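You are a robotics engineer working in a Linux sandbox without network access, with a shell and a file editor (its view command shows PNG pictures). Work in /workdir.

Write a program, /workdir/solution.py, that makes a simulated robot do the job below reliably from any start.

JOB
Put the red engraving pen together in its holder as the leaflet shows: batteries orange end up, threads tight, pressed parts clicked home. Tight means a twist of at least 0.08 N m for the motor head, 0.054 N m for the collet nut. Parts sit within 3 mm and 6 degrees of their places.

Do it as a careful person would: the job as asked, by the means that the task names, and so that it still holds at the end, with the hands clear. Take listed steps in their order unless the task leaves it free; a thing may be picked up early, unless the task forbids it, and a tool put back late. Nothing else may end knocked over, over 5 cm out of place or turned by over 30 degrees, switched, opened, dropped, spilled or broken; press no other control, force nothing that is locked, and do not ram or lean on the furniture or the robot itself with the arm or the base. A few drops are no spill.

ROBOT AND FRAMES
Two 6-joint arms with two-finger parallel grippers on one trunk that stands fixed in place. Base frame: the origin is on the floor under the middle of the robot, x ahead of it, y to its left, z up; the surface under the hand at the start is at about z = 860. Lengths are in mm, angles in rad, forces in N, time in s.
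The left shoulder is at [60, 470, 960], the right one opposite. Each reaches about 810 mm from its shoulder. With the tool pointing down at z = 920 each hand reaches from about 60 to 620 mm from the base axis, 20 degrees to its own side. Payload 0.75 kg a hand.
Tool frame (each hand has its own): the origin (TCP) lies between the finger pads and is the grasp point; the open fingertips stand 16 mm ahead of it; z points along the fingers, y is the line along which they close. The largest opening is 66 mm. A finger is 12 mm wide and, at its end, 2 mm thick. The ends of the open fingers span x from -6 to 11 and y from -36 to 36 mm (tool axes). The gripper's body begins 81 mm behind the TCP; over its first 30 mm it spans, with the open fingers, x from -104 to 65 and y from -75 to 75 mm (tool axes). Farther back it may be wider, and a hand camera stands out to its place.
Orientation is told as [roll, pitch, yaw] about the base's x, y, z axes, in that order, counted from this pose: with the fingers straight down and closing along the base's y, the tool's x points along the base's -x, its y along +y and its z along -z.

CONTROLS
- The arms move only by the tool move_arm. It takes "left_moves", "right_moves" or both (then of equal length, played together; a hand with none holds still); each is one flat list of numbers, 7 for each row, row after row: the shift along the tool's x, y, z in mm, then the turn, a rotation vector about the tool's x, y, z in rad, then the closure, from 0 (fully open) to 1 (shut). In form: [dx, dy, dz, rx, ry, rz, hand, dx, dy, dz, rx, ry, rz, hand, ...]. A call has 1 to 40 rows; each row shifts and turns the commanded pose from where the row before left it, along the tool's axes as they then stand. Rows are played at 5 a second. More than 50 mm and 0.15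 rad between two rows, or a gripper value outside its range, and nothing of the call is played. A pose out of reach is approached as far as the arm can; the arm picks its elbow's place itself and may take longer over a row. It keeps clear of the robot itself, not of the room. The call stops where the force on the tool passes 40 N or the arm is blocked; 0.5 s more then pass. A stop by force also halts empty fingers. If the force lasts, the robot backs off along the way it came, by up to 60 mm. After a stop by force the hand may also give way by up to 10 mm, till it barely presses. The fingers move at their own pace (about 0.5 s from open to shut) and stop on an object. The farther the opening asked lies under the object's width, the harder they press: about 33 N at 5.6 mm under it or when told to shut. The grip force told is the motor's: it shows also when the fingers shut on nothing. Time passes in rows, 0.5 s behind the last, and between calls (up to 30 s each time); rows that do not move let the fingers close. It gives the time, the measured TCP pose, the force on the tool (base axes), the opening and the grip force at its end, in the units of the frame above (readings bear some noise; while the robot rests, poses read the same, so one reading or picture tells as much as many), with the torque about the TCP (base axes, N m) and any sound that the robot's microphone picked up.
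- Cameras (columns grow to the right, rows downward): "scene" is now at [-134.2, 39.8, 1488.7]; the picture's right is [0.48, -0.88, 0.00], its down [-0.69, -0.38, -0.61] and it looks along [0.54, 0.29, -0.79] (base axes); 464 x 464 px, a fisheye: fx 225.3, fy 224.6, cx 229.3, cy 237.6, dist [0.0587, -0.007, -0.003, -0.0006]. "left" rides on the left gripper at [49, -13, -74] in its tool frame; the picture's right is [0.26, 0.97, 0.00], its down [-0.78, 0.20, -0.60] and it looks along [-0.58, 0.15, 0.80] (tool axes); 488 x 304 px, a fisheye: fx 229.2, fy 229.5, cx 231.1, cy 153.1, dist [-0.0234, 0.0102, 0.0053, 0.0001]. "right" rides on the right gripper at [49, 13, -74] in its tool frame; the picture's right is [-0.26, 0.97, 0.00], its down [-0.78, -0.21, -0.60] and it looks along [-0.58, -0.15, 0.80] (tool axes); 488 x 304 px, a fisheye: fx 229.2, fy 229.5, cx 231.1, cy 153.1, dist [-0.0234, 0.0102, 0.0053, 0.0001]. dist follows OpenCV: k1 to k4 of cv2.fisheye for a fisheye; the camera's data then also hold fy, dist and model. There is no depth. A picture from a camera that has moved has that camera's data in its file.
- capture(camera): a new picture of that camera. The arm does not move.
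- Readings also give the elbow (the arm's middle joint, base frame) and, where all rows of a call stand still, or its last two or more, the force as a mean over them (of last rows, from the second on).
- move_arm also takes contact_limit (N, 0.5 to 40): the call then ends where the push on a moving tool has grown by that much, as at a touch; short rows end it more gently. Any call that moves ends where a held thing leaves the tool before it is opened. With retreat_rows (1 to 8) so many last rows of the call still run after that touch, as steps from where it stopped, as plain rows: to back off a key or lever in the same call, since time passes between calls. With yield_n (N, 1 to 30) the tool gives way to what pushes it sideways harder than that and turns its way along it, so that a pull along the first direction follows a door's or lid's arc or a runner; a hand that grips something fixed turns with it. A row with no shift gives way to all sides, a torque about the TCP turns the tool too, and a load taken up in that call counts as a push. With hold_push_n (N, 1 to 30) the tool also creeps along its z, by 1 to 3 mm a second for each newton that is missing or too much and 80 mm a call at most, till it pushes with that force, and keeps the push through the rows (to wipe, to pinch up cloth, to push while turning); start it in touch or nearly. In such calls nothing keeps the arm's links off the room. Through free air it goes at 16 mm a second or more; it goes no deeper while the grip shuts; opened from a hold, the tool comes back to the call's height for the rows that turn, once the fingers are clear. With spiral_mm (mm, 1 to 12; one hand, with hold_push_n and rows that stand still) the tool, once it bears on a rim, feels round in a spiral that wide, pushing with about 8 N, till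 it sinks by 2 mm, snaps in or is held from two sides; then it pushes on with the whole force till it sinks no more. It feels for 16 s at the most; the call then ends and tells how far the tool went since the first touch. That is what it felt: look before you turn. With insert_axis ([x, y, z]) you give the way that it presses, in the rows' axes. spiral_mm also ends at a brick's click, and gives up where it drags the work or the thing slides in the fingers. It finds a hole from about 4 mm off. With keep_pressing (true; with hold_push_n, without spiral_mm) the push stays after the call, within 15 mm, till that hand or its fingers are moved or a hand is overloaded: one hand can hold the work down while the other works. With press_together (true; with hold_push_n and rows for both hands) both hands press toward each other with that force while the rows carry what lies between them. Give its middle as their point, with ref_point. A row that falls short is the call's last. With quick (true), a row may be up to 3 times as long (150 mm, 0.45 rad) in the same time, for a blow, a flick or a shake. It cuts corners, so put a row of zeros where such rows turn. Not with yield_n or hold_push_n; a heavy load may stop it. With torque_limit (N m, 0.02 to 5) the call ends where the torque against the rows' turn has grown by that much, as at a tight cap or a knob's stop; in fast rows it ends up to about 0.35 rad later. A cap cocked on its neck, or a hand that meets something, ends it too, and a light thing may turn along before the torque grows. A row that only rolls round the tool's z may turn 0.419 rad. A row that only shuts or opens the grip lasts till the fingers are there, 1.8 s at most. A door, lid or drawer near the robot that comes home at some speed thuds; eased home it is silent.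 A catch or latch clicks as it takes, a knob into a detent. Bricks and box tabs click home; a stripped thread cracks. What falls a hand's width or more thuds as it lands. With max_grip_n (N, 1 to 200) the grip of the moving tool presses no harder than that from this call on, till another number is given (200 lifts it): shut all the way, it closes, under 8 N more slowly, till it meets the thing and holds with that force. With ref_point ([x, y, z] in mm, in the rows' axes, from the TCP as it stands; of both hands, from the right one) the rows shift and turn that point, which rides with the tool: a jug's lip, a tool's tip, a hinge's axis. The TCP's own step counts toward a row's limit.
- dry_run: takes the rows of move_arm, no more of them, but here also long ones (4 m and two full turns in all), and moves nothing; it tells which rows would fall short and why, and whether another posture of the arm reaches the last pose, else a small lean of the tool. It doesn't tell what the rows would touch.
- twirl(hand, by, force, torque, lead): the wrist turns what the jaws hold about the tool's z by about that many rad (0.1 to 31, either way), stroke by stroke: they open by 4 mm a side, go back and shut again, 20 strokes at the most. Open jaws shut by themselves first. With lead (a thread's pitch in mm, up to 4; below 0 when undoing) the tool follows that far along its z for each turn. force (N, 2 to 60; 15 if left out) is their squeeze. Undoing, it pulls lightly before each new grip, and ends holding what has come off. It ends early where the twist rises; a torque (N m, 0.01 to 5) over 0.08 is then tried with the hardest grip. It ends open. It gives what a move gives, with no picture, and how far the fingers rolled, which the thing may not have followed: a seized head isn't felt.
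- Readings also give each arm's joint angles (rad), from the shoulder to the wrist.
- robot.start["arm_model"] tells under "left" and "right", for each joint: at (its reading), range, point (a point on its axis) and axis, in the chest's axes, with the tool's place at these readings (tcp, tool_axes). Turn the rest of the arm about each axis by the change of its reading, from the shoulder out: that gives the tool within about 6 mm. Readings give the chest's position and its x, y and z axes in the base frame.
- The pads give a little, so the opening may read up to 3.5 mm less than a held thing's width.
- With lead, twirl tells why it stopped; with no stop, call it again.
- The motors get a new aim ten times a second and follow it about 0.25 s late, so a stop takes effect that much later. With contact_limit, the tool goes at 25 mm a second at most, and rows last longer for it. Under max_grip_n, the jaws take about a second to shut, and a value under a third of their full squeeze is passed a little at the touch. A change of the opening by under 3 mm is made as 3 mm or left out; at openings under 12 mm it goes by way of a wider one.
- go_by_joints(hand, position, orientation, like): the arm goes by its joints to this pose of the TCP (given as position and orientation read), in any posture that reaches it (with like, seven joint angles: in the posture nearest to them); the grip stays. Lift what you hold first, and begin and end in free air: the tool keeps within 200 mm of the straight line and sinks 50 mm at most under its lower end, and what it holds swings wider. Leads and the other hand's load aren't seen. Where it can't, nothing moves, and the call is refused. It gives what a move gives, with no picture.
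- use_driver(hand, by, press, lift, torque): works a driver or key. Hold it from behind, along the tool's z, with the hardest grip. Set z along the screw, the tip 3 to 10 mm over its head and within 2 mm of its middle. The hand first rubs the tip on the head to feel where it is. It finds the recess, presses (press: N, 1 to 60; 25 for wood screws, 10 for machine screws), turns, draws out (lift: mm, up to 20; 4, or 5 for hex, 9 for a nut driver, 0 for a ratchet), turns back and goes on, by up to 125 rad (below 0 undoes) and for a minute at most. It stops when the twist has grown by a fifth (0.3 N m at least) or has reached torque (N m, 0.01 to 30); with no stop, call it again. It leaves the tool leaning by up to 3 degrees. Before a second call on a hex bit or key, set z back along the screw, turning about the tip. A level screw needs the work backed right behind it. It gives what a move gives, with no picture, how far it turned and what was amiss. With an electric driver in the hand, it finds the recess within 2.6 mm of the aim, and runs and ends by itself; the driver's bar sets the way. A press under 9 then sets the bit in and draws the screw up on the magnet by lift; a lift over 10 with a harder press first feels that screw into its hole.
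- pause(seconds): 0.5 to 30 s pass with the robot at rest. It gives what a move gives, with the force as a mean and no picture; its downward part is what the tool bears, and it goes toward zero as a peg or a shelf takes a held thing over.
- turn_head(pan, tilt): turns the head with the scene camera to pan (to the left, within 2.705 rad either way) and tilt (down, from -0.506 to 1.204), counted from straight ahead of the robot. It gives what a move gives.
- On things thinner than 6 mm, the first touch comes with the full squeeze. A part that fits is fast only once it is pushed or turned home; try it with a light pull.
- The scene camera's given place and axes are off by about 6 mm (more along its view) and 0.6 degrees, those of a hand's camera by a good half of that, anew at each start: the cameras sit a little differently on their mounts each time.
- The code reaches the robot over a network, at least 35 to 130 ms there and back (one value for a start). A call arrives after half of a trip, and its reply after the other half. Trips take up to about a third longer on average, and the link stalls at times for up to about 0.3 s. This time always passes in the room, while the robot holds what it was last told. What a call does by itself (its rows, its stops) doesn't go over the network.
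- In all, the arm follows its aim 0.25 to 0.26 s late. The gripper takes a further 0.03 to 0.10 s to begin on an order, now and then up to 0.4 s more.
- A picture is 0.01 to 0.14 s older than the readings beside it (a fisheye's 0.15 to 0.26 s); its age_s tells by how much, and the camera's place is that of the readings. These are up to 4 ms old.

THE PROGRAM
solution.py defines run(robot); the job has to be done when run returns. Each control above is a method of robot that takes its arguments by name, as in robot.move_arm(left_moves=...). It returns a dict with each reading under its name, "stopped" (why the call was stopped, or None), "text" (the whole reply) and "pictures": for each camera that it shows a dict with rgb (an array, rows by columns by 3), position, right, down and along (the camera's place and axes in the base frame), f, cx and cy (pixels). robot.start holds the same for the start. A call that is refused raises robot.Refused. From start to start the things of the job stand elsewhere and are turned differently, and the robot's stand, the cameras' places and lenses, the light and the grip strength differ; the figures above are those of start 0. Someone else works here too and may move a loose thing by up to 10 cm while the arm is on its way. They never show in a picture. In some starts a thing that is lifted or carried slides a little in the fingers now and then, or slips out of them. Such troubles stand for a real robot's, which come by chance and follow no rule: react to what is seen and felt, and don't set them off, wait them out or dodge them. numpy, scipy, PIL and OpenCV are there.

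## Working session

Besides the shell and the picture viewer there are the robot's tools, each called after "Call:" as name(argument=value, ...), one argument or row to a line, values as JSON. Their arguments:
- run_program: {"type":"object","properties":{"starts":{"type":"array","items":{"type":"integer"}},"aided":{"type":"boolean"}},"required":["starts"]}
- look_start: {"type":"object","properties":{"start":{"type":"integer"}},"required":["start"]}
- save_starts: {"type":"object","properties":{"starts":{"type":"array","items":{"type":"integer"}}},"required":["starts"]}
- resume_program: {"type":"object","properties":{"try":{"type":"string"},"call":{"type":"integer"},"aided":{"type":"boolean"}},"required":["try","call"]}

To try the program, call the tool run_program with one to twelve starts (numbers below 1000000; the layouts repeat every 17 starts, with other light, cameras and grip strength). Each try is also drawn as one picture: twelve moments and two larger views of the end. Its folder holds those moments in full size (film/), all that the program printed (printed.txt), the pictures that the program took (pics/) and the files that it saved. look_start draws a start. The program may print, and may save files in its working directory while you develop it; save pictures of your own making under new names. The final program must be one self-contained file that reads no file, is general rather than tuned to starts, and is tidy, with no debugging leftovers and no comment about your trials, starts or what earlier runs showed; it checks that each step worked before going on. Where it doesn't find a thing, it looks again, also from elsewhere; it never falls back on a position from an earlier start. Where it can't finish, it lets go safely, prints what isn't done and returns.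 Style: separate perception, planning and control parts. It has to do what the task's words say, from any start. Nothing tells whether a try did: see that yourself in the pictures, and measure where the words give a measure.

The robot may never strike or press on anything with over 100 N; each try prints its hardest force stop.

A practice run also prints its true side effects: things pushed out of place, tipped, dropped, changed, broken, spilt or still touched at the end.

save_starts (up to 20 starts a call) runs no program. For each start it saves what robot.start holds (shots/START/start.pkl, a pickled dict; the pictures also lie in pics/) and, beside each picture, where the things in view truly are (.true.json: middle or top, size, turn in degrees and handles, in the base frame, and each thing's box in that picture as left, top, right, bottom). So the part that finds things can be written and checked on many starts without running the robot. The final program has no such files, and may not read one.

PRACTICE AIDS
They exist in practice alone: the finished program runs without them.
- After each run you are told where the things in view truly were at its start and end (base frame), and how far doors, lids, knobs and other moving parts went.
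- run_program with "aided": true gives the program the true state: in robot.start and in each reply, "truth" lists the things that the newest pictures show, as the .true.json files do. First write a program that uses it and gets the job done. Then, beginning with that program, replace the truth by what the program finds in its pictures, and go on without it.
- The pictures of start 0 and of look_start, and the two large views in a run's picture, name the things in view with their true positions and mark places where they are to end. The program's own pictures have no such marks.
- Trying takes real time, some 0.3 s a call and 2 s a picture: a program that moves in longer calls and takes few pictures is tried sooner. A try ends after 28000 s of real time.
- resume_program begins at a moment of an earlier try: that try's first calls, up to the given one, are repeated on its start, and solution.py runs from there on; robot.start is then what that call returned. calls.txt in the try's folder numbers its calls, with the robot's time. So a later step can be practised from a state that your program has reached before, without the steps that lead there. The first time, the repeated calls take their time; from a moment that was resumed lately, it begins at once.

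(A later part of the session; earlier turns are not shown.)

```bash
cd /workdir && cat dev/g_run.py
```

```text
class Job:
    """The leaflet's steps: each part is taken, put on its base, made fast and checked."""
    ATTEMPTS = 10
    THREAD = 3 * 2 * np.pi
    FIRM_SQUEEZE = 30.
    OFFSETS = ((0, 0), (0, 0), (0, 0), (2, 0), (-2, 0), (0, 2), (0, -2), (3, 3), (-3, -3))

    def __init__(self, robot):
        self.place = Workplace(robot)
        self.arms, self.planner = self.place.arms, self.place.planner
        self.shunned, self.turned, self.planned = [], 0., None

    @property
    def clicked(self):
        return 'snap' in self.place.rig.heard

    def shows(self, arms, part, base):
        return self.place.look(arms, part, base) > self.place.SEEN * part.plainness

    def do(self, step):
        part, base = self.place.things[step.part], self.place.things[step.base]
        self.shunned, self.turned, self.place.rig.heard, trouble = [], 0., '', None
        for _ in range(self.ATTEMPTS):
            try:
                if trouble:
                    self.recover(part, step, base, isinstance(trouble, BadGrip))
                self.place.take_stock()
                if part not in self.place.bodies:
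                    self.place.search(part)
                if part.carrier not in (base, *self.arms):
                    self.take(part, step, base)
                if part.carrier is not base:
                    self.put_on(part.carrier, part, step, base)
                if step.fastening == 'thread':
                    self.screw(part, step, base)
                if step.fastening == 'snap' and not self.clicked:
                    self.push_again(part, step, base)
                return self.check(part, step, base)
            except Trouble as caught:
                trouble = caught
                if isinstance(trouble, Lost):
                    break
        raise trouble

    def approach(self, arm, part, grip, opening, base=None):
        """Brings the open fingers down around the part.  `grip` is the tool's pose in the part's frame."""
        def over(height):
            return shifted(part.pose @ grip, UP * height)

        highest = max(body.top for body in self.place.bodies[2:] if body is part or (base and body.rides_on(base)))
        clear = highest - apply(over(0), GRIP_POINT)[2] + 10
        postures = self.planner.fine_postures(arm, [over(0), over(clear + 22)])
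        if not postures:
            raise Trouble(f'the {arm.side} hand cannot get at the {part.name}')
        self.place.travel(arm, postures[1], postures[:1])
        arm.set_width(opening)
        arm.glide(over(clear))
        if not self.shows([arm], part, base):
            if not base:
                self.place.forget(part)
            raise Trouble(f'the {part.name} is not where it was')
        if self.place.missed:
            raise Trouble('something seems to have been moved')
        for _ in range(3):
            arm.glide(over(4))
            arm.align(over(4), GRIP_POINT, .8, np.clip(opening / 2 - part.radius - 2, 2, 5))
            left = arm.sink(over(0))
            if left > -2.5:
                break
        if abs(left) > 3:
            raise Trouble(f'the fingers do not get around the {part.name}')

    def take(self, part, step, base):
        try:
            arm, frame, grip = self.planner.grasp(self.arms, part, step, base, self.shunned)
        except Trouble:
            arm, frame, grip = self.planner.grasp(self.arms, part, step, None, self.shunned)
        part.place = part.place @ frame
        self.shunned.append((arm, (part.pose @ grip)[:3, :3]))
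        self.approach(arm, part, grip, step.opening)
        arm.set_width(0, step.squeeze)
        part.put(part.pose, arm)
        self.feel(arm, part, step)
        self.place.look([arm], part)
        arm.rise(50)
        self.feel(arm, part, step)

    @staticmethod
    def holds(arm, step):
        return .5 * step.width < arm.width < step.width + 4

    def feel(self, arm, part, step):
        """Makes sure that the fingers hold the part, and notes how far they squash it."""
        if not self.holds(arm, step):
            raise Trouble(f'the {part.name} is not in the fingers')
        if part.name == 'sleeve':
            part.squash(arm.pose[:3, 1], arm.width + .6)

    def watch(self, arm, part, step, base):
        """Sees with both cameras where the held part and its base are."""
        self.feel(arm, part, step)
        if self.place.look(self.arms, part, base) < self.place.SEEN * part.plainness * .7:
            raise BadGrip(f'the {part.name} does not show in the fingers')
        slip = twist_between(self.planned, part.place)
        if abs(slip[:3] @ part.place[:3, 2]) > 5 or norm(slip[3:]) > 10 * DEG:
            raise Trouble(f'the {part.name} has shifted in the fingers')

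    def put_on(self, arm, part, step, base):
        """Brings the held part to its base, feels it in and pushes it home."""
        turn, (low, high) = self.planner.seating(arm, part, step, base)
        self.planned = part.place

        def at(height):
            return base.pose @ pose(UP * height, rot_z(turn)) @ inverse(part.place)

        self.place.travel(arm, high, [low])
        target = base.point(step.mouths[0] - 15)
        self.place.move(arm.partner, self.planner.viewpoint(arm.partner, target, 0, 50, 165, [low, high]))
        self.watch(arm, part, step, base)
        for mouth, depth in zip(step.mouths, [*np.add(step.mouths[1:], 10), step.rest - 1]):
            if not any(self.enter(arm, part, step, base, at, mouth, depth, offset) for offset in self.OFFSETS):
                raise BadGrip(f'the {part.name} does not go on')
        if step.fastening == 'snap':
            self.snap(arm, at(step.seat))
        self.release(arm, part, step, base)

    def enter(self, arm, part, step, base, at, mouth, depth, offset):
        """Tries once to get the part through a narrow place and on down to the depth.  Returns whether it got there."""
        arm.glide(at(mouth + 8))
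        self.watch(arm, part, step, base)
        goal = shifted(at(mouth + 3), np.r_[offset, 0] * step.play)
        arm.align(goal, part.place[:3, 3], step.play, 5 if mouth == step.top else 2.5)
        if arm.sink(shifted(goal, -8 * UP), part.place[:3, 3]) > 1:
            self.watch(arm, part, step, base)
        if (inverse(base.pose) @ part.pose)[2, 3] < mouth - 1:
            left = arm.sink(at(depth), part.place[:3, 3], 5, min(9, 2 * step.squeeze) if depth < step.rest else 3)
            return self.clicked or left < {'drop': 8, 'snap': 5}.get(step.fastening, 3)
        if part.clear:
            part.place = part.reversed(part.place)
            raise BadGrip(f'the {part.name} is held with its shut end down')
        return False

    def snap(self, arm, home):
        """Presses harder and harder, until the held part clicks."""
        for push in (6, 12, 17, 22, 28):
            if not self.clicked:
                arm.press(home, push)

    def push_again(self, part, step, base):
        """Takes a new grip on a part that sits on its base, and presses it."""
        arm, R, _ = self.planner.strokes(self.arms, part, step)
        self.place.park(arm.partner)
        self.approach(arm, part, inverse(part.pose) @ hand_at(part.point(step.grip), R), step.opening, base)
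        arm.set_width(0)
        self.snap(arm, shifted(arm.pose, (step.seat - step.rest) * UP))
        self.release(arm, part, step, base)

    def release(self, arm, part, step, base):
        """Lets go of the part, which is then the base's, and draws the hand out."""
        arm.relax()
        arm.set_width(step.opening)
        part.put(part.pose, base)
        part.shapes = part.whole
        self.withdraw(arm)

    def withdraw(self, arm):
        """Lifts the hand above the things that stand under it, and opens it if it is empty."""
        tip = apply(arm.pose, GRIP_POINT)
        load = [body for body in self.place.bodies if body.carrier is arm]
        lowest = min([tip[2]] + [apply(body.pose, body.skin)[:, 2].min() for body in load])
        tops = [body.top for body in self.place.bodies[2:] if body not in load and norm((body.middle - tip)[:2]) < 45]
        height = max(tops + [TABLE_Z + 40]) + 22 - lowest
        if height > 3:
            arm.rise(height)
        if not load:
            arm.set_width(FULL_WIDTH)

    def screw(self, part, step, base):
        """Turns the part down with a light grip until the fingers slip on it, and then tightens it with a firm one."""
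        arm, R, sweep = self.planner.strokes(self.arms, part, step)
        self.place.park(arm.partner)
        part.place = pose(UP * part.place[2, 3])
        self.approach(arm, part, inverse(part.pose) @ hand_around(part.point(step.grip), R), step.opening, base)
        fall, heights = (step.rest - step.seat) * sweep / self.THREAD, []
        for _ in range(int(2 * self.THREAD / sweep)):
            self.stroke(arm, part, step, R, sweep, step.twirl)
            self.turned += .85 * sweep / self.THREAD
            heights.append(part.place[2, 3])
            stalled = len(heights) > 3 and heights[-4] - heights[-1] < 1.2 * fall
            if stalled and self.turned > 1 and heights[-1] < step.seat + self.turned / 2:
                break
        else:
            raise Trouble(f'the {part.name} does not screw down')
        for tug in step.tugs:
            if self.stroke(arm, part, step, R, tug * DEG, self.FIRM_SQUEEZE):
                break
        self.withdraw(arm)

    def stroke(self, arm, part, step, R, sweep, squeeze):
        """Grips, turns clockwise with a little push, lets go, swings back and looks.

        Returns whether the heavy holder has turned along, which takes about twice the twist that is asked for.
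        """
        centre, holder = part.point(step.grip), self.place.holder
        T, before = hand_around(centre, R), holder.place
        arm.set_width(0, squeeze)
        miss = arm.orbit(shifted(T, -.8 * UP), centre, 0, -sweep)
        arm.set_width(step.opening)
        if norm(miss) > 6:
            raise Trouble(f'the hand strays as it turns the {part.name}')
        arm.bias[:3] += (miss * [1, 1, 0] + arm.orbit(T, centre, -sweep, 0)) / 4
        self.place.look([arm], part, part.carrier, wrenched=True)
        part.place = pose(UP * part.place[2, 3])
        return twist_between(before, holder.place)[5] < -2 * DEG

    def check(self, part, step, base):
        """Makes sure that the part sits where the leaflet has it."""
        if step.fastening == 'drop':
            part.place = pose(UP * step.rest)
            if self.place.look(self.arms, part, base, widely=False) < .42:
                return self.place.forget(part)
            part.put(part.pose, None)
            raise Trouble(f'the {part.name} sticks in the {base.name}')
        place = part.place = pose(UP * step.seat, rot_z(heading(part.place[:, 0])))
        shows, height = self.shows(self.arms, part, base), part.place[2, 3]
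        if not self.clicked and (not shows or height > step.rest + 2.5):
            part.put(part.pose, None)
            raise Trouble(f'the {part.name} does not sit in its place')
        if step.fastening == 'snap' and not self.clicked and height > step.seat + .6:
            raise Trouble(f'the {part.name} does not click home')
        part.place = part.place if part.square else place

    def recover(self, part, step, base, let_go):
        """Gets the hands clear after trouble.  With `let_go`, a part that is still held is put down."""
        arm = part.carrier
        if arm in self.arms:
            *aside, height = apply(inverse(base.pose), part.point(0))
            held, entered = self.holds(arm, step), norm(np.array(aside)) < 4 and height < step.top - 1
            if entered and (height < step.rest + 4 or not held):
                self.release(arm, part, step, base)
                part.place = pose(UP * step.rest, rot_z(heading(part.place[:, 0])))
                if step.fastening != 'drop' and not self.shows(self.arms, part, base):
                    self.place.forget(part)
            elif not held:
                self.place.forget(part)
        for arm in self.arms:
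            if arm.closure == 1 and part.carrier is not arm:
                arm.relax()
                arm.set_width(step.opening)
            self.withdraw(arm)
        if let_go and part.carrier in self.arms:
            self.put_down(part.carrier, part, step)

    def put_down(self, arm, part, step):
        T = self.planner.resting_place(arm, part, self.place.board) @ inverse(part.place)
        low, high = self.planner.shaft(arm, T, 50)[1]
        self.place.travel(arm, high, [low])
        self.place.look([arm], part)
        arm.glide(shifted(T, 15 * UP))
        arm.sink(shifted(T, -4 * UP), force=0)
        self.release(arm, part, step, self.place.board)

    def stand_back(self, steps_left):
        """Puts down what is still held, and takes both hands away from the work."""
        for step in steps_left[:1]:
            with contextlib.suppress(Trouble):
                self.recover(self.place.things[step.part], step, self.place.things[step.base], True)
        for arm in self.arms:
            with contextlib.suppress(Trouble):
                self.place.park(arm)


def run(robot):
    job, left = Job(robot), list(STEPS)
    try:
        job.place.survey()
        while left:
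            job.do(left[0])
            left.pop(0)
    except Trouble as trouble:
        print(f'Not done, since {trouble}:', ', '.join(step.part for step in left))
    job.stand_back(left)
```

```bash
cd /workdir && cat dev/d_plan.py
```

```text
# ======================================================================================================
# Planning
# ======================================================================================================

GRIP_POINT = np.array([3., 0., 13.])
FULL_WIDTH, FULL_SQUEEZE = 66., 200.


class Step(NamedTuple):
    """One step of the leaflet.  The heights are those of the part's foot over the foot of its base."""
    part: str
    base: str
    fastening: str
    top: float          # height at which the part passes over everything
    mouths: list        # heights at which it must be true within the play
    rest: float         # height at which it comes to rest or is let go
    seat: float         # height at which it ends
    play: float
    grip: float         # where it is held, over its foot
    opening: float
    width: float        # what the fingers read when they hold it
    squeeze: float = FULL_SQUEEZE
    reach: float = 0.   # how far the fingers reach past its axis
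    twirl: float = 0.   # the squeeze that runs it down its thread, too light to turn the holder along
    tugs: tuple = ()    # the sweeps, in degrees, of the firm strokes that tighten it


STEPS = [Step('barrel', 'holder', 'slide', 42, [42], 12, 12, .35, 55, 44, 20.6),
         Step('first battery', 'barrel', 'drop', 96, [96], 69, 4, .5, 36, 26, 9.1, 15),
         Step('second battery', 'barrel', 'drop', 96, [96], 69, 48, .5, 36, 26, 9.1, 15),
         Step('motor head', 'barrel', 'thread', 96, [96], 91.4, 86.4, .4, 32, 34, 17.5, twirl=11, tugs=(20, 20, 20)),
         Step('sleeve', 'motor head', 'slide', 66, [43], 16, 16, .4, 16, 40, 22, 3.5, reach=3.5),
         Step('nose ring', 'motor head', 'snap', 66, [66], 45.6, 44, .35, 6.2, 40, 24.1),
         Step('burr', 'motor head', 'snap', 66, [66], 55.6, 54.7, .3, 27, 20, 1.),
         Step('collet nut', 'motor head', 'thread', 93.6, [93.6, 66], 55.6, 53.3, .4, 8, 28, 12.5, twirl=14, tugs=(15,)),
         Step('cap', 'motor head', 'snap', 93.6, [93.6], 54.2, 52.7, .6, 28, 38, 18.5, reach=1)]


def hand_at(point, R):
    """The tool pose with these axes that has the point between its fingertips."""
    return pose(point - R @ GRIP_POINT, R)


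def hand_around(point, R, reach=2.5):
    """The same with the fingers reaching farther past an upright axis, so that they cannot roll off."""
    return hand_at(point + reach * unit(R[:, 2] * [1, 1, 0]), R)


class Planner:
    """Finds postures and paths that are in reach and keep clear of the things and of the other arm."""
    LINK_RADIUS = 42.
    TRAVEL_MARGIN = 16.
    CLUTTER = 40.

    def __init__(self, bodies, obstacles):
        self.bodies, self.obstacles = bodies, obstacles

    @staticmethod
    def link_points(arm, q):
        shoulder, _, elbow, wrist = arm.calibration.joints(q)[:4]
        return np.vstack([np.linspace(shoulder, elbow, 8)[3:], np.linspace(elbow, wrist, 11)[1:]])

    def skin(self, arm, q, width):
        """Points over the arm and its load, the room that each needs, and how many lie on fingers and load."""
        T = arm.calibration.true(q)
        fine = [arm.gripper.fingers_skin(width)] + [apply(b.place, b.skin) for b in self.bodies if b.carrier is arm]
        fine, frame, links = apply(T, np.vstack(fine)), apply(T, arm.gripper.frame_skin), self.link_points(arm, q)
        room = np.repeat([0, 4, self.LINK_RADIUS], [len(fine), len(frame), len(links)])
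        return np.vstack([fine, frame, links]), room, len(fine)

    def gap_to_things(self, arm, q, width, touching=()):
        """The least gap from the arm at q to the things.  Its fingers and load may meet those in `touching`."""
        points, room, fine = self.skin(arm, q, width)
        gaps = [(points[:, 2] - room).min() - TABLE_Z]
        for body in self.bodies + self.obstacles:
            if body.carrier not in (arm, arm.partner):
                first = fine * (body in touching)
                gaps.append((body.distance(points[first:]) - room[first:]).min())
        return min(gaps)

    def gap_to_partner(self, arm, q, width, postures=()):
        """The least gap from the arm at q to the other arm, as that stands and in these postures."""
        (points, room, _), partner, gaps = self.skin(arm, q, width), arm.partner, []
        for posture in [partner.q, *postures]:
            T = partner.calibration.true(posture)
            solids = partner.gripper.solids(T, partner.width)
            solids += [(shape, T @ b.place) for b in self.bodies if b.carrier is partner for shape in b.shapes]
            links = norm(points[:, None] - self.link_points(partner, posture)).min(1) - self.LINK_RADIUS - 5
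            gaps += [links] + [shape.distance(apply(inverse(frame), points)) - 12 for shape, frame in solids]
        return (np.min(gaps, 0) - room).min()

    def clearance(self, arm, q):
        return min(self.gap_to_things(arm, q, arm.width), self.gap_to_partner(arm, q, arm.width))

    @staticmethod
    def posture(arm, T, near=np.zeros(6), slack=20.):
        """Motor angles for a pose that leave the arm some reach to spare, or None."""
        q = arm.calibration.motors(T, near)
        return None if q is None or arm.linkage.slack(arm.linkage.forward(q)) < slack else q

    @staticmethod
    def strain(arm, q):
        """How awkward a posture is for fine moves: stretched out, or with the wrist straight or twisted."""
        slack = arm.linkage.slack(arm.linkage.forward(q))
        return 12 / slack + 4 * max(0, .45 - abs(q[4])) + .25 * q[3] ** 2 + max(0, abs(q[5]) - 2.6) * 3

    def fine_postures(self, arm, poses):
        """Motor angles for poses that follow each other, all fit for fine moves, or None."""
        found = [np.zeros(6)]
        for T in poses:
            q = self.posture(arm, T, found[-1], 12)
            if q is None or abs(q[4]) < .3 or (len(found) > 1 and np.abs(q - found[-1]).max() > 1):
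                return None
            found.append(q)
        return found[1:]

    def shaft(self, arm, T, height):
        """The cost of working straight up and down over a pose, and the postures at both ends, or None."""
        postures = self.fine_postures(arm, [T, shifted(T, UP * height)])
        return postures and (max(self.strain(arm, q) for q in postures), postures)

    def leg_is_clear(self, arm, start, end, margin):
        reach = np.abs(end - start) @ [600, 550, 450, 180, 230, 110] + 1e-6
        done = 0.
        while done < 1:
            gap = self.clearance(arm, start + (end - start) * done)
            if gap < margin:
                return False
            done += max(gap - margin, 10) / reach
        return True

    def detours(self, arm, q):
        """Postures above this one and drawn back from it."""
        T = arm.calibration.true(q)
        back = unit((arm.linkage.shoulder - T[:3, 3]) * [1, 1, 0])
        shifts = [UP * rise + away for rise in (0, 40, 90, 160, 240)
                  for away in (0, 70 * back, 160 * back, np.array([-110, 0, 0]))]
        found = [self.posture(arm, shifted(T, shift), q) for shift in shifts[1:]]
        return [via for via in found if via is not None and self.clearance(arm, via) > self.TRAVEL_MARGIN]

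    def route(self, arm, goal):
        """Postures to go through on the way to the goal, the goal last."""
        start, checked = arm.q, {}
        leaving, arriving = (min(self.TRAVEL_MARGIN, self.clearance(arm, q) - 2) for q in (start, goal))
        if arriving < -3:
            raise Trouble(f'the {arm.side} arm has no room where it is to go')
        if self.leg_is_clear(arm, start, goal, max(min(leaving, arriving), 8)):
            return [goal]

        def clear(a, b):
            if (id(a), id(b)) not in checked:
                margin = min(leaving if a is start else self.TRAVEL_MARGIN, arriving if b is goal else self.TRAVEL_MARGIN)
                checked[id(a), id(b)] = self.leg_is_clear(arm, a, b, margin)
            return checked[id(a), id(b)]

        first, last = self.detours(arm, start), self.detours(arm, goal)
        paths = [[start, via, goal] for via in first + last] + [[start, a, b, goal] for a in first for b in last]
        paths.sort(key=lambda path: norm(np.diff(path, axis=0) * [1, 1, .8, .3, .4, .2]).sum() + .1 * len(path))
        for path in paths:
            if clear(*path[:2]) and clear(*path[-2:]) and clear(*path[1:3]):
                return path[1:]
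        raise Trouble(f'the {arm.side} arm has no clear way')

    @staticmethod
    def cheapest(options, gap_of, wanted, least, complaint, kind=Trouble):
        """Of (cost, choice) pairs the best, where a gap that falls short of the wanted one costs too."""
        best, lowest = None, np.inf
        for cost, choice in sorted(options, key=lambda option: option[0]):
            if cost >= lowest:
                break
            gap = gap_of(choice)
            cost += 2 * max(0, 1 - (gap - least) / (wanted - least)) ** 2
            if gap >= least and cost < lowest:
                best, lowest = choice, cost
        if best is None:
            raise kind(complaint)
        return best

    def viewpoint(self, arm, target, turn, tilt, distance, postures=(), unlike=()):
        """A posture from which the hand's camera sees the target, as nearly as asked as there is room.

        `turn` counts in degrees from the arm's own direction; `postures` are those that the other arm will
        take, and `unlike` are pictures that the view has to differ from.
        """
        options, toward, partner = [], heading(target - arm.linkage.shoulder), arm.partner
        for aside, lean, away in itertools.product(range(-80, 81, 10), range(5, 66, 10), (135, 165, 190, 220, 260, 300)):
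            R = leaning(toward + aside * DEG, lean * DEG)
            q = self.posture(arm, pose(target - R @ (arm.mount[:3, 3] + arm.mount[:3, 2] * away), R))
            if q is not None and all(unit(target - other.eye) @ R @ arm.mount[:3, 2] < np.cos(20 * DEG) for other in unlike):
                cost = abs(aside - turn) / 50 + abs(lean - tilt) / 60 + 2 * abs(np.log(away / distance))
                options.append((cost + .2 * self.strain(arm, q), q))

        def gap_of(q):
            T = arm.calibration.true(q)
            sight = np.linspace(target, apply(T, arm.mount[:3, 3]), 20)[2:]
            if min(body.distance(sight).min() for body in self.obstacles) < 12 or T[2, 3] < TABLE_Z + self.CLUTTER + 20:
                return -1
            gap = self.gap_to_things(arm, q, FULL_WIDTH)
            return min(gap, self.gap_to_partner(arm, q, FULL_WIDTH, postures)) if postures and gap > 12 else gap

        return self.cheapest(options, gap_of, 25, 12, f'the {arm.side} hand has nowhere to look from')

    def grips(self, arm, part, held):
        """The ways to take the part with the tool at `held` in its frame, or in a frame that it looks the same in.

        Gives for each the cost, that frame in the part's own, and the postures.
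        """
        for frame in part.symmetries():
            T = part.pose @ frame @ held
            shaft = abs(T[2, 1]) < .3 and T[2, 2] < -.3 and self.shaft(arm, T, 50)
            if shaft:
                aside = (1 - T[:2, 2] @ unit(T[:2, 3] - arm.linkage.shoulder[:2]) / norm(T[:2, 2])) * norm(T[:2, 2])
                yield shaft[0] + 3 * abs(T[2, 1]) + .4 * aside, frame, shaft[1]

    def seats(self, arm, base, part, step, held):
        """The ways to bring the part that is held so to its base: the cost, its turn there and the postures of each."""
        for turn in part.turns:
            T = base.pose @ pose(UP * step.rest, rot_z(turn)) @ held
            aside = abs(wrap(heading(T[:3, 2]) - heading(T[:3, 3] - arm.linkage.shoulder)))
            shaft = aside < 1.7 and self.shaft(arm, T, step.top - step.rest + 25)
            if shaft:
                yield shaft[0] + aside ** 2, turn, shaft[1]

    def grasp(self, arms, part, step, base, shunned):
        """The best arm for the part, the frame in which it is to be taken, and the tool's pose in that frame.

        With a base, the grip must also serve to put the part on it.  Grips like the shunned ones cost more.
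        """
        options = []
        for arm, flip, tilt in itertools.product(arms, (0, np.pi), range(25, 96 if base else 156, 10)):
            held = hand_around(UP * step.grip, leaning(0, tilt * DEG) @ rot_z(flip), step.reach)
            seats = sorted(self.seats(arm, base, part, step, held), key=lambda seat: seat[0]) if base else [(0, 0, [])]
            for (cost, _, placing), (more, frame, picking) in itertools.product(seats[:1], self.grips(arm, part, held)):
                cost += more + abs(min(tilt, 180 - tilt) - 45) / 40 + flip / 3
                cost += sum(np.exp(-norm(rotvec((part.pose @ frame @ held)[:3, :3] @ R.T)) ** 2 / .3)
                            for who, R in shunned if who is arm)
                options.append((cost, (arm, frame, held, picking, placing)))

        def gap_of(choice):
            arm, *_, picking, placing = choice
            return min([self.gap_to_things(arm, q, step.opening, [part]) for q in picking]
                       + [self.gap_to_things(arm, q, step.opening, self.bodies) for q in placing])

        return self.cheapest(options, gap_of, 8, -.5, f'no hand can take the {part.name} where it is')[:3]

    def seating(self, arm, part, step, base):
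        """The best turn of the held part on its base, and the arm's postures at the foot and the top of its way."""
        options = [(cost, choice) for cost, *choice in self.seats(arm, base, part, step, inverse(part.place))]
        return self.cheapest(options, lambda choice: self.gap_to_things(arm, choice[1][0], arm.width, self.bodies),
                             8, -.5, f'the {part.name} is held so that it cannot be put on', BadGrip)

    def resting_place(self, arm, part, board):
        """Where on the board the held part is best put down, so that it can be taken well from there."""
        held, options = inverse(part.place), []
        spin = pose(R=rot_z(-heading(held[:3, 2])))
        for spot, (height, attitudes) in itertools.product(level_grid((0, 0, BOARD_TOP), 70, 160, 20), part.stances(True)):
            for attitude in attitudes:
                T = shifted(attitude, apply(board.pose, spot)) @ spin
                shaft = (T @ held)[2, 2] < -.3 and self.shaft(arm, T @ held, 50)
                if shaft:
                    facing = max(-T[:2, 2] @ unit(T[:2, 3] - a.linkage.shoulder[:2]) for a in (arm, arm.partner))
                    options.append((shaft[0] - max(2 * facing, 2.5 * T[2, 2]) + norm(spot[:2]) / 200, (T, shaft[1])))

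        def gap_of(choice):
            T, postures = choice
            around = min(b.distance(apply(T, part.skin) + 12 * UP).min() for b in self.bodies if b is not part)
            return min([around - 10] + [self.gap_to_things(arm, q, arm.width + 16, [board]) for q in postures])

        return self.cheapest(options, gap_of, 15, 1, f'there is nowhere to put the {part.name} down')[0]

    def strokes(self, arms, part, step):
        """The best arm to turn the part with, and its tool's axes at the beginning of a stroke and the sweep."""
        point, options = part.point(step.grip), []
        for arm, tilt, sweep, middle in itertools.product(arms, (35, 45, 55, 65), (100, 75), range(-60, 61, 10)):
            azimuths = heading(point - arm.linkage.shoulder) + (middle + np.linspace(.5, -.5, 9) * sweep) * DEG
            poses = [hand_around(point, leaning(azimuth, tilt * DEG)) for azimuth in azimuths]
            postures = self.fine_postures(arm, [shifted(poses[0], UP * 60)] + poses + [shifted(poses[-1], UP * 60)])
            if postures:
                cost = np.mean([self.strain(arm, q) for q in postures]) + abs(tilt - 45) / 40 + (100 - sweep) / 20
                options.append((cost, (arm, poses[0][:3, :3], sweep * DEG, postures)))

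        def gap_of(choice):
            return min(self.gap_to_things(choice[0], q, step.opening, self.bodies) for q in choice[-1])

        return self.cheapest(options, gap_of, 20, 4, f'no hand can turn the {part.name}')[:3]

    def parking(self, arm):
        """A posture that leaves the work to the other arm."""
        options = []
        for waist, radius, height in itertools.product((15, 30, 45, 60, 75), (230, 300), (1080, 1140, 1200)):
            azimuth = arm.linkage.mirror * waist * DEG
            point = arm.linkage.shoulder * [1, 1, 0] + rot_z(azimuth) @ [radius, 0, height]
            q = self.posture(arm, pose(point, leaning(azimuth, 15 * DEG)))
            if q is not None:
                options.append((abs(waist - 45) / 60 + (height - 1080) / 200 + (radius - 230) / 300, q))
        return self.cheapest(options, lambda q: self.gap_to_things(arm, q, FULL_WIDTH), 45, 15,
                             f'the {arm.side} arm has nowhere to wait')
```

```bash
cd /workdir && cat dev/e_ctrl.py dev/z_dev.py
```

```text
# ======================================================================================================
# Control
# ======================================================================================================

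class Rig:
    """The robot: makes the calls, keeps both arms' readings up to date and collects what is heard."""

    def __init__(self, robot):
        self.robot, self.heard = robot, ''
        self.arms = left, right = [Arm(self, side, robot.start) for side in ('left', 'right')]
        left.partner, right.partner = right, left

    def call(self, name, **arguments):
        try:
            reply = getattr(self.robot, name)(**arguments)
        except self.robot.Refused as refusal:
            raise Trouble(f'{name} was refused: {refusal}') from None
        self.heard += reply.get('heard') or ''
        for arm in self.arms if 'left_position' in reply else ():
            arm.note(reply)
        return reply


class Arm:
    """One arm.  `pose` is the true pose of its tool, `aim` the pose that its motors were last told.

    The joints are soft and stick, so the aim has to lead the wanted pose by what weight, friction and
    push take away.  `bias` is a further lead that is learned from the misses where the arm works.
    """
    STIFFNESS = np.array([290., 290., 295., 110., 110., 110.]) * 1e3
    SAG = np.array([.0117, .007, .014])
    FRICTION = np.array([.003, .0085, .0075, .004, .0035, .004])

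    def __init__(self, rig, side, start):
        model = start['arm_model'][side]
        self.rig, self.side, self.partner, self.latest = rig, side, None, None
        self.linkage = Linkage(side, np.add(model['point'][1], np.round(start['chest position'])))
        self.calibration = Calibration(self.linkage)
        self.note(start)
        self.mount = self.given_mount = inverse(self.read) @ camera_pose(start['pictures'][side])
        self.gripper = Gripper(self.mount)
        self.aim, self.bias, self.closure = self.read, np.zeros(6), 0.

    def note(self, reply):
        self.q = self.linkage.from_reading(reply[f'{self.side}_joint angles'])
        R = Rotation.from_euler('xyz', reply[f'{self.side}_orientation']).as_matrix() @ FINGERS_DOWN
        self.read = pose(reply[f'{self.side}_position'], R)
        self.pose = self.calibration.true(self.q, self.read)
        self.width = reply[f'{self.side}_grip_width']

    def picture(self):
        data = self.rig.call('capture', camera=self.side)['pictures'][self.side]
        self.latest = Picture(data, self.pose, self.mount, self.calibration.doubt(self.q), self,
                              self.gripper.solids(self.partner.pose, self.partner.width))
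        return self.latest

    def learn(self, cov):
        """Takes the fitted pose of the latest picture into the calibration."""
        correction = twist_between(self.calibration.true(self.q, self.read), self.latest.base)
        self.calibration.learn(self.q, correction, cov)
        self.pose = self.calibration.true(self.q, self.read)

    def motors(self, T, near=None):
        q = self.calibration.motors(nudged(T, self.bias), self.q if near is None else near)
        if q is None:
            raise Trouble(f'a pose is out of the {self.side} arm\'s reach')
        return q

    def leading(self, q, way=np.zeros(6), push=0.):
        """The aim that holds the motors at q while they are about to move that way.

        With `push`, the fingertips also press straight down with that force.
        """
        loads, J = self.calibration.loads(q), self.linkage.jacobian(q)
        friction = self.FRICTION * np.r_[1, abs(loads[1, 0]), 1, 1, 1, 1] * np.tanh(8 * unit(way))
        rise = (lever(self.linkage.forward(q)[:3, :3] @ GRIP_POINT) @ J)[2]
        return self.linkage.forward(q - loads @ self.SAG + friction - push * rise / self.STIFFNESS)

    def miss(self, T, point=GRIP_POINT):
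        """How far the tool's own point lies from where the pose would have it."""
        return apply(T, point) - apply(self.pose, point)

    def outward(self):
        return unit((self.pose[:3, 3] - self.linkage.shoulder) * [1, 1, 0])

    def swing_to(self, q, splits=3):
        """Goes by the joints to these motor angles, in shorter legs where the robot refuses a long one."""
        told = q - self.calibration.loads(q) @ self.SAG
        aim = self.linkage.forward(told)
        try:
            reply = self.rig.call('go_by_joints', hand=self.side, position=aim[:3, 3].tolist(),
                                  orientation=Rotation.from_matrix(aim[:3, :3] @ FINGERS_DOWN).as_euler('xyz').tolist(),
                                  like=self.linkage.to_reading(told).tolist())
        except Trouble:
            if not splits:
                raise
            self.swing_to((self.q + q) / 2, splits - 1)
            self.swing_to(q, splits - 1)
        else:
            self.aim, self.bias = aim, np.zeros(6)
            self.check(reply)

    def play(self, aims, still=0, **options):
        """Sends the motors through these aims, one a row unless they lie far apart."""
        rows = []
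        for aim in aims:
            twist = twist_between(self.aim, aim)
            parts = int(max(norm(twist[:3]) / 45, norm(twist[3:]) / .14)) + 1
            for _ in range(parts):
                rows += [*twist.reshape(2, 3).dot(self.aim[:3, :3]).ravel() / parts, self.closure]
                self.aim = nudged(self.aim, twist / parts)
        rows += [0, 0, 0, 0, 0, 0, self.closure] * still
        for first in range(0, len(rows), 7 * 40):
            moves = {f'{self.side}_moves': [float(x) for x in rows[first:first + 7 * 40]]}
            self.check(self.rig.call('move_arm', **moves, **options))

    def check(self, reply):
        fault = reply['stopped'] or next((words for words in ('out of reach', 'leant on') if words in reply['text']), None)
        if fault:
            self.aim, self.bias = self.leading(self.q), np.zeros(6)
            raise Trouble(f'a move of the {self.side} arm went wrong ({fault})')

    def follow(self, poses, still=0):
        """Moves the tool through these poses, one a row."""
        path = [self.motors(self.pose)]
        for T in poses:
            path.append(self.motors(T, path[-1]))
        ways = np.diff(path, axis=0)
        self.play([self.leading(q, way) for q, way in zip(path, [ways[0], *ways])], still)

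    def glide(self, T, pace=6.):
        """Moves the tool straight to a pose."""
        twist = twist_between(self.pose, T)
        rows = int(max(norm(twist[:3]) / pace, norm(twist[3:]) / .06)) + 1
        self.follow([nudged(self.pose, twist * (i + 1) / rows) for i in range(rows)])

    def rise(self, height):
        """Lifts the tool straight up, slowly at first."""
        self.follow([shifted(self.pose, UP * h) for h in height * np.linspace(0, 1, int(height ** .5 * 1.6))[1:] ** 1.5])

    def orbit(self, T, centre, start, end):
        """Swings the tool about an upright axis, between two angles that count from the pose.  Returns the miss."""
        angles = np.linspace(start, end, int(abs(end - start) / (7 * DEG)) + 2)[1:]
        poses = [nudged(T, np.r_[0, 0, 0, 0, 0, angle], centre) for angle in angles]
        self.follow(poses, 1)
        return self.miss(poses[-1])

    def align(self, T, point, within, room):
        """Brings the tool's own point down to the pose's, keeping within `room` of its upright.

        The joints stick and jump in small moves, so each try takes a run-up, always from the same side.
        """
        aside = np.cross(UP, self.outward()) * room
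        for attempt in range(8):
            miss, turn = self.miss(T, point), twist_between(self.pose, T)[3:]
            ease = 1 + attempt / 8
            if norm(miss[:2]) < within * ease and -2.5 < miss[2] < 1.5 and norm(turn) < .8 * DEG * ease:
                return
            if attempt:
                self.bias += lever(-T[:3, :3] @ point) @ np.r_[miss, turn] * max(.35, .8 / attempt ** .5)
            self.follow([shifted(T, aside * a + UP * h) for a, h in
                         ((.5, 9), (1, 15), (.5, 12), (0, 9), (0, 6), (0, 3), (0, 0))], 1)

    def sink(self, T, point=GRIP_POINT, pace=3., force=3.):
        """Lowers the tool's own point to the pose's, till it is there or bears on something.  Returns the height left."""
        start, top = self.aim, -self.miss(T, point)[2]
        lowest, push = np.inf, 0.
        while True:
            miss, outward = self.miss(T, point), self.outward()
            left = -miss[2]
            lowest, push = (left, 0.) if left < lowest - .7 else (lowest, push + 3)
            if left < .7 or push > force:
                return left
            down = np.clip(left, 1.5, pace)
            if not push:
                start = shifted(start, outward * np.clip(miss @ outward * .5, -.15 * down, .15 * down))
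            bearing = twist_between(self.leading(self.q), self.leading(self.q, push=push))
            aim = nudged(shifted(start, UP * (lowest - top - down)), bearing)
            self.play([nudged(self.aim, twist_between(self.aim, aim) / 2), aim])

    def press(self, T, push):
        """Holds the tool toward a pose while it presses down."""
        q = self.motors(T)
        aim = self.leading(q, self.motors(shifted(T, -UP)) - q, push)
        self.play([nudged(self.aim, twist_between(self.aim, aim) / 2), aim], 2)

    def relax(self):
        """Takes all push out of the joints without moving them."""
        self.play([self.leading(self.motors(self.pose))])

    def set_width(self, width, squeeze=FULL_SQUEEZE):
        """Opens or shuts the fingers, and waits until they are there."""
        closure = 1 - width / FULL_WIDTH
        for _ in range(4 * (closure != self.closure)):
            self.closure, before = closure, self.width
            self.play([], 1, max_grip_n=squeeze)
            if squeeze > 8 or abs(self.width - before) < 1:
                break



# ---- development harness (not part of the final program) ----
import pickle, time, traceback, io, os, sys, functools
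np.set_printoptions(precision=1,suppress=True,linewidth=250)
D6=np.array([1,1,1,57.3,57.3,57.3])
class Rec:
    def __init__(s,r): s.r=r; s.start=r.start; s.Refused=r.Refused; s.n=0; s.log=[]; s.clock=r.start.get('clock',0); s.truth=r.start.get('truth')
    def __getattr__(s,name):
        f=getattr(s.r,name)
        def g(**kw):
            s.n+=1
            try: d=f(**kw)
            except s.Refused as e: print('  REFUSED',s.n,name,str(e)[:150]); s.n-=1; raise
            s.clock=d.get('clock',s.clock); s.truth=d.get('truth',s.truth); s.log.append((s.n,name,kw,{k:v for k,v in d.items() if k!='pictures'}))
            snd=[l for l in d.get('text','').split('\n') if l and not l.startswith(('left','right','clock','chest','head pan','picture','truth','stops so far'))]
            if snd and name!='capture': print('  ![%d %s]'%(s.n,name),' | '.join(snd)[:300])
            return d
        return g
REC=None
class Pk(pickle.Pickler):
    def persistent_id(s,o):
        if o is REC and o is not None: return 'robot'
        if isinstance(o,type) and globals().get(o.__name__) is o and o.__module__==Rec.__module__: return o.__name__
        if isinstance(o,dict) and o and all(isinstance(k,float) for k in o): return 'empty'
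        if isinstance(o,np.ndarray) and o.dtype==np.float32 and o.ndim==3: return 'none'
class Up(pickle.Unpickler):
    def persistent_load(s,k): return REC if k=='robot' else {} if k=='empty' else None if k=='none' else globals()[k]
def dump(o,f): 
    with open(f,'wb') as h: Pk(h).dump(o)
def load(f): return Up(open(f,'rb')).load()
def revive(p): p.image=cv2.GaussianBlur(p.rgb.astype('f4'),(0,0),.7); return p
def overlay(eyes,p,sc=2,wanted=None):
    im=cv2.resize(np.ascontiguousarray(p.rgb[:,:,::-1]),None,fx=sc,fy=sc,interpolation=cv2.INTER_CUBIC); o=eyes.outline(p,wanted); off,c=p.find_edges(o.pixels,o.normals,2)
    for u,r,k in zip(o.pixels,off,c): cv2.circle(im,tuple(np.round(((u+.5)*sc-.5)*8).astype(int).tolist()),6,(0,255,0) if abs(r)<.6 and k>2 else (255,0,255),-1,cv2.LINE_AA,3)
    return np.ascontiguousarray(im[::-1,::-1]) if p.arm else im
LIMIT=[1]
def hook(cls,name,after=None,before=None):
    f=cls.__dict__[name]; static=isinstance(f,staticmethod); f=f.__func__ if static else f
    @functools.wraps(f)
    def g(*a,**k):
        state=before(*a,**k) if before else None; n0=REC.n if REC else 0; t0=time.process_time()
        try: r=f(*a,**k)
        except Trouble as e:
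            if not getattr(e,'told',0): print('  TROUBLE',REC and REC.n,name,e); e.told=1
            raise
        if after and REC:
            t=after(r,state,*a,**k)
            if t: print('%d-%d %s %s'%(n0,REC.n,name,t)+(' cpu%.0f'%(time.process_time()-t0) if time.process_time()-t0>3 else ''))
        return r
    setattr(cls,name,staticmethod(g) if static else g)
def tipdesc(T): return 't%.0f h%.0f%s'%(np.arccos(-T[2,2])/DEG,heading(T[:3,2])/DEG,'f' if T[2,0]>0 else '')
def _look(r,st,W,arms,part,base=None,*x,**k):
    pics=[a.latest for a in arms]; dump((W.bodies,None,pics),'v%04d_%s.pkl'%(REC.n,part.name[:4]))
    s='%s %.2f'%(part.name[:6],r)
    if k.get('wrenched') and r>.35: return
    for a,p,T in zip(arms,pics,st[0]): s+=' %s:%.2f/%.2f%s'%(a.side[0],W.eyes.score([p]),W.eyes.score([p],[part]),twist_between(T,p.base)[:3])
    tw=twist_between(st[1],part.place); s+=' mv%.1f/%.1f'%(norm(tw[:3]),norm(tw[3:])/DEG)
    if base: rel=inverse(base.pose)@part.pose; s+=' rel%s lean%.1f'%(rel[:3,3],np.arccos(min(1,rel[2,2]))/DEG)
    return s
def _glance(r,st,W,arm,target,*v):
    if arm.latest is st: return 'NO VIEW %s'%(v[:3],)
    p=arm.latest; dump((W.bodies,None,[p]),'v%04d_glance.pkl'%REC.n)
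    return '%s %s %.2f d%.0f %s'%(arm.side[0],'BAD' if not r else 'ok' if W.eyes.score([p])>.33 else 'unlocked',W.eyes.score([p]),norm(p.eye-target),tipdesc(p.base))
def _do(J,step):
    dump((J,REC.n),'ck_%d.pkl'%STEPS.index(step)); print('== STEP',STEPS.index(step),step.part,'call',REC.n,'t=%.0f real %.0f'%(REC.clock,time.time()-T0))
def hooks():
    hook(Workplace,'look',_look,lambda W,arms,part,*x,**k:([a.pose for a in arms],part.place))
    hook(Workplace,'glance',_glance,lambda W,arm,*a:arm.latest)
    hook(Workplace,'find_furniture',lambda r,s,W,*a:'%s %s'%(W.board.place[:2,3],W.leaflet.place[:2,3]))
    for n in ('search','travel','move'): hook(Workplace,n)
    hook(Workplace,'take_stock',lambda r,s,W:s and 'STOCK missed %s faint %s'%(s,[b.name for b in W.faint]),lambda W:[b.name for b in W.missed])
    hook(Finder,'find_holder',lambda r,s,F,pics,h:'%s %.0f score %.2f'%(h.place[:3,3],heading(h.place[:,0])/DEG,F.eyes.score(pics,[h])))
    hook(Finder,'find',lambda r,s,F,pics,p,spots:'%s %.2f edge %.2f rel%s t%.0f h%.0f'%(p.name,r,F.eyes.score(pics,[p]),apply(inverse(F.board.pose),p.middle),np.arccos(np.clip(p.pose[2,2],-1,1))/DEG,heading(p.pose[:3,2])/DEG))
    hook(Planner,'grasp',lambda r,s,P,arms,part,*a:'%s %s part-tilt %.0f'%(r[0].side,tipdesc(part.pose@r[1]@r[2]),np.arccos(-r[2][2,2])/DEG))
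    hook(Finder,'orient',lambda r,s,F,pics,p:'%s h%.0f t%.0f'%(' '.join('%.2f'%F.upright(x,p) for x in pics),heading(p.pose[:3,2])/DEG,np.arccos(p.pose[2,2])/DEG))
    hook(Planner,'seating',lambda r,s,P,arm,*a:tipdesc(arm.calibration.true(r[1][0])))
    hook(Planner,'strokes',lambda r,s,*a:'%s %s %.0f'%(r[0].side,tipdesc(r[1]),r[2]/DEG))
    hook(Arm,'align',lambda r,s,a,T,p,*x:'%s'%a.miss(T,p))
    hook(Arm,'sink',lambda r,s,a,T,p=GRIP_POINT,*x,**k:'%s'%a.miss(T,p))
    hook(Arm,'press',lambda r,s,a,T,f:'%d %s'%(f,a.miss(T)))
    hook(Arm,'set_width',lambda r,s,a,w,*f:w==0 and not STROKE[0] and 'width %.1f'%a.width)
    STROKE=[0]
    def _stroke(r,s,J,arm,part,step,R,sweep,sq):
        STROKE[0]=0; m=arm.miss(hand_around(part.point(step.grip),R)); H=J.place.holder.place; d=REC.log[-5][3]
        y={t['name'].split()[-1]:t['yaw'] for t in REC.truth or [] if 'yaw' in t}
        return '%d F%.0f T%.2f h%.1f holder%s %.1f miss%.1f bias%s %s'%(sq,d[arm.side+'_grip_force'],d[arm.side+'_torque'][2],part.place[2,3],H[:2,3]-(20,0),heading(H[:,0])/DEG,norm(m),arm.bias[:3],' '.join('%s%.0f'%(k[0].upper(),y[k]) for k in ('nut','head','barrel','holder') if k in y))+' TIGHT'*bool(r)
    hook(Job,'stroke',_stroke,lambda *a:STROKE.__setitem__(0,1))
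    for n in ('approach','take','put_on','screw','check','put_down','snap','watch','feel'): hook(Job,n)
    def _rec(*a):
        LIMIT[0]-=1
        if LIMIT[0]<0: raise RuntimeError('too many troubles')
    hook(Job,'recover',None,_rec)
    hook(Job,'do',lambda r,s,J,st:tr(st.part.split()[-1],'holder'),_do)
_run=run
def main(robot): _run(robot)
def run(robot):
    global REC,T0
    REC=Rec(robot); T0=time.time(); hooks()
    try: main(REC)
    except Exception: print(traceback.format_exc(chain=False)[-900:])
    finally:
        pickle.dump(REC.log,open('log.pkl','wb')); print('END calls',REC.n,'t=%.0f real %.0f'%(REC.clock,time.time()-T0)); print(' '*3000)
def resume(robot,folder,k):
    J,REC.n=load('/workdir/runs/%s/ck_%s.pkl'%(folder,k))
    for a in J.arms: a.note(robot.start)
    return J
def go_on(robot,folder,k,end=9):
    J=resume(robot,folder,k)
    for st in STEPS[k:end]: J.do(st)
    if end<9: _do(J,STEPS[end])
    else: [J.place.park(a) for a in J.arms]
def tr(*names):
    if REC.truth: print('   TRUE',*['%s %s y%d t%d z%s;'%(t['name'][:9],t['centre'][:2],t['yaw'],t['tilt'],t['foot_top_z']) for t in REC.truth or [] if any(n in t['name'] for n in names)])
```

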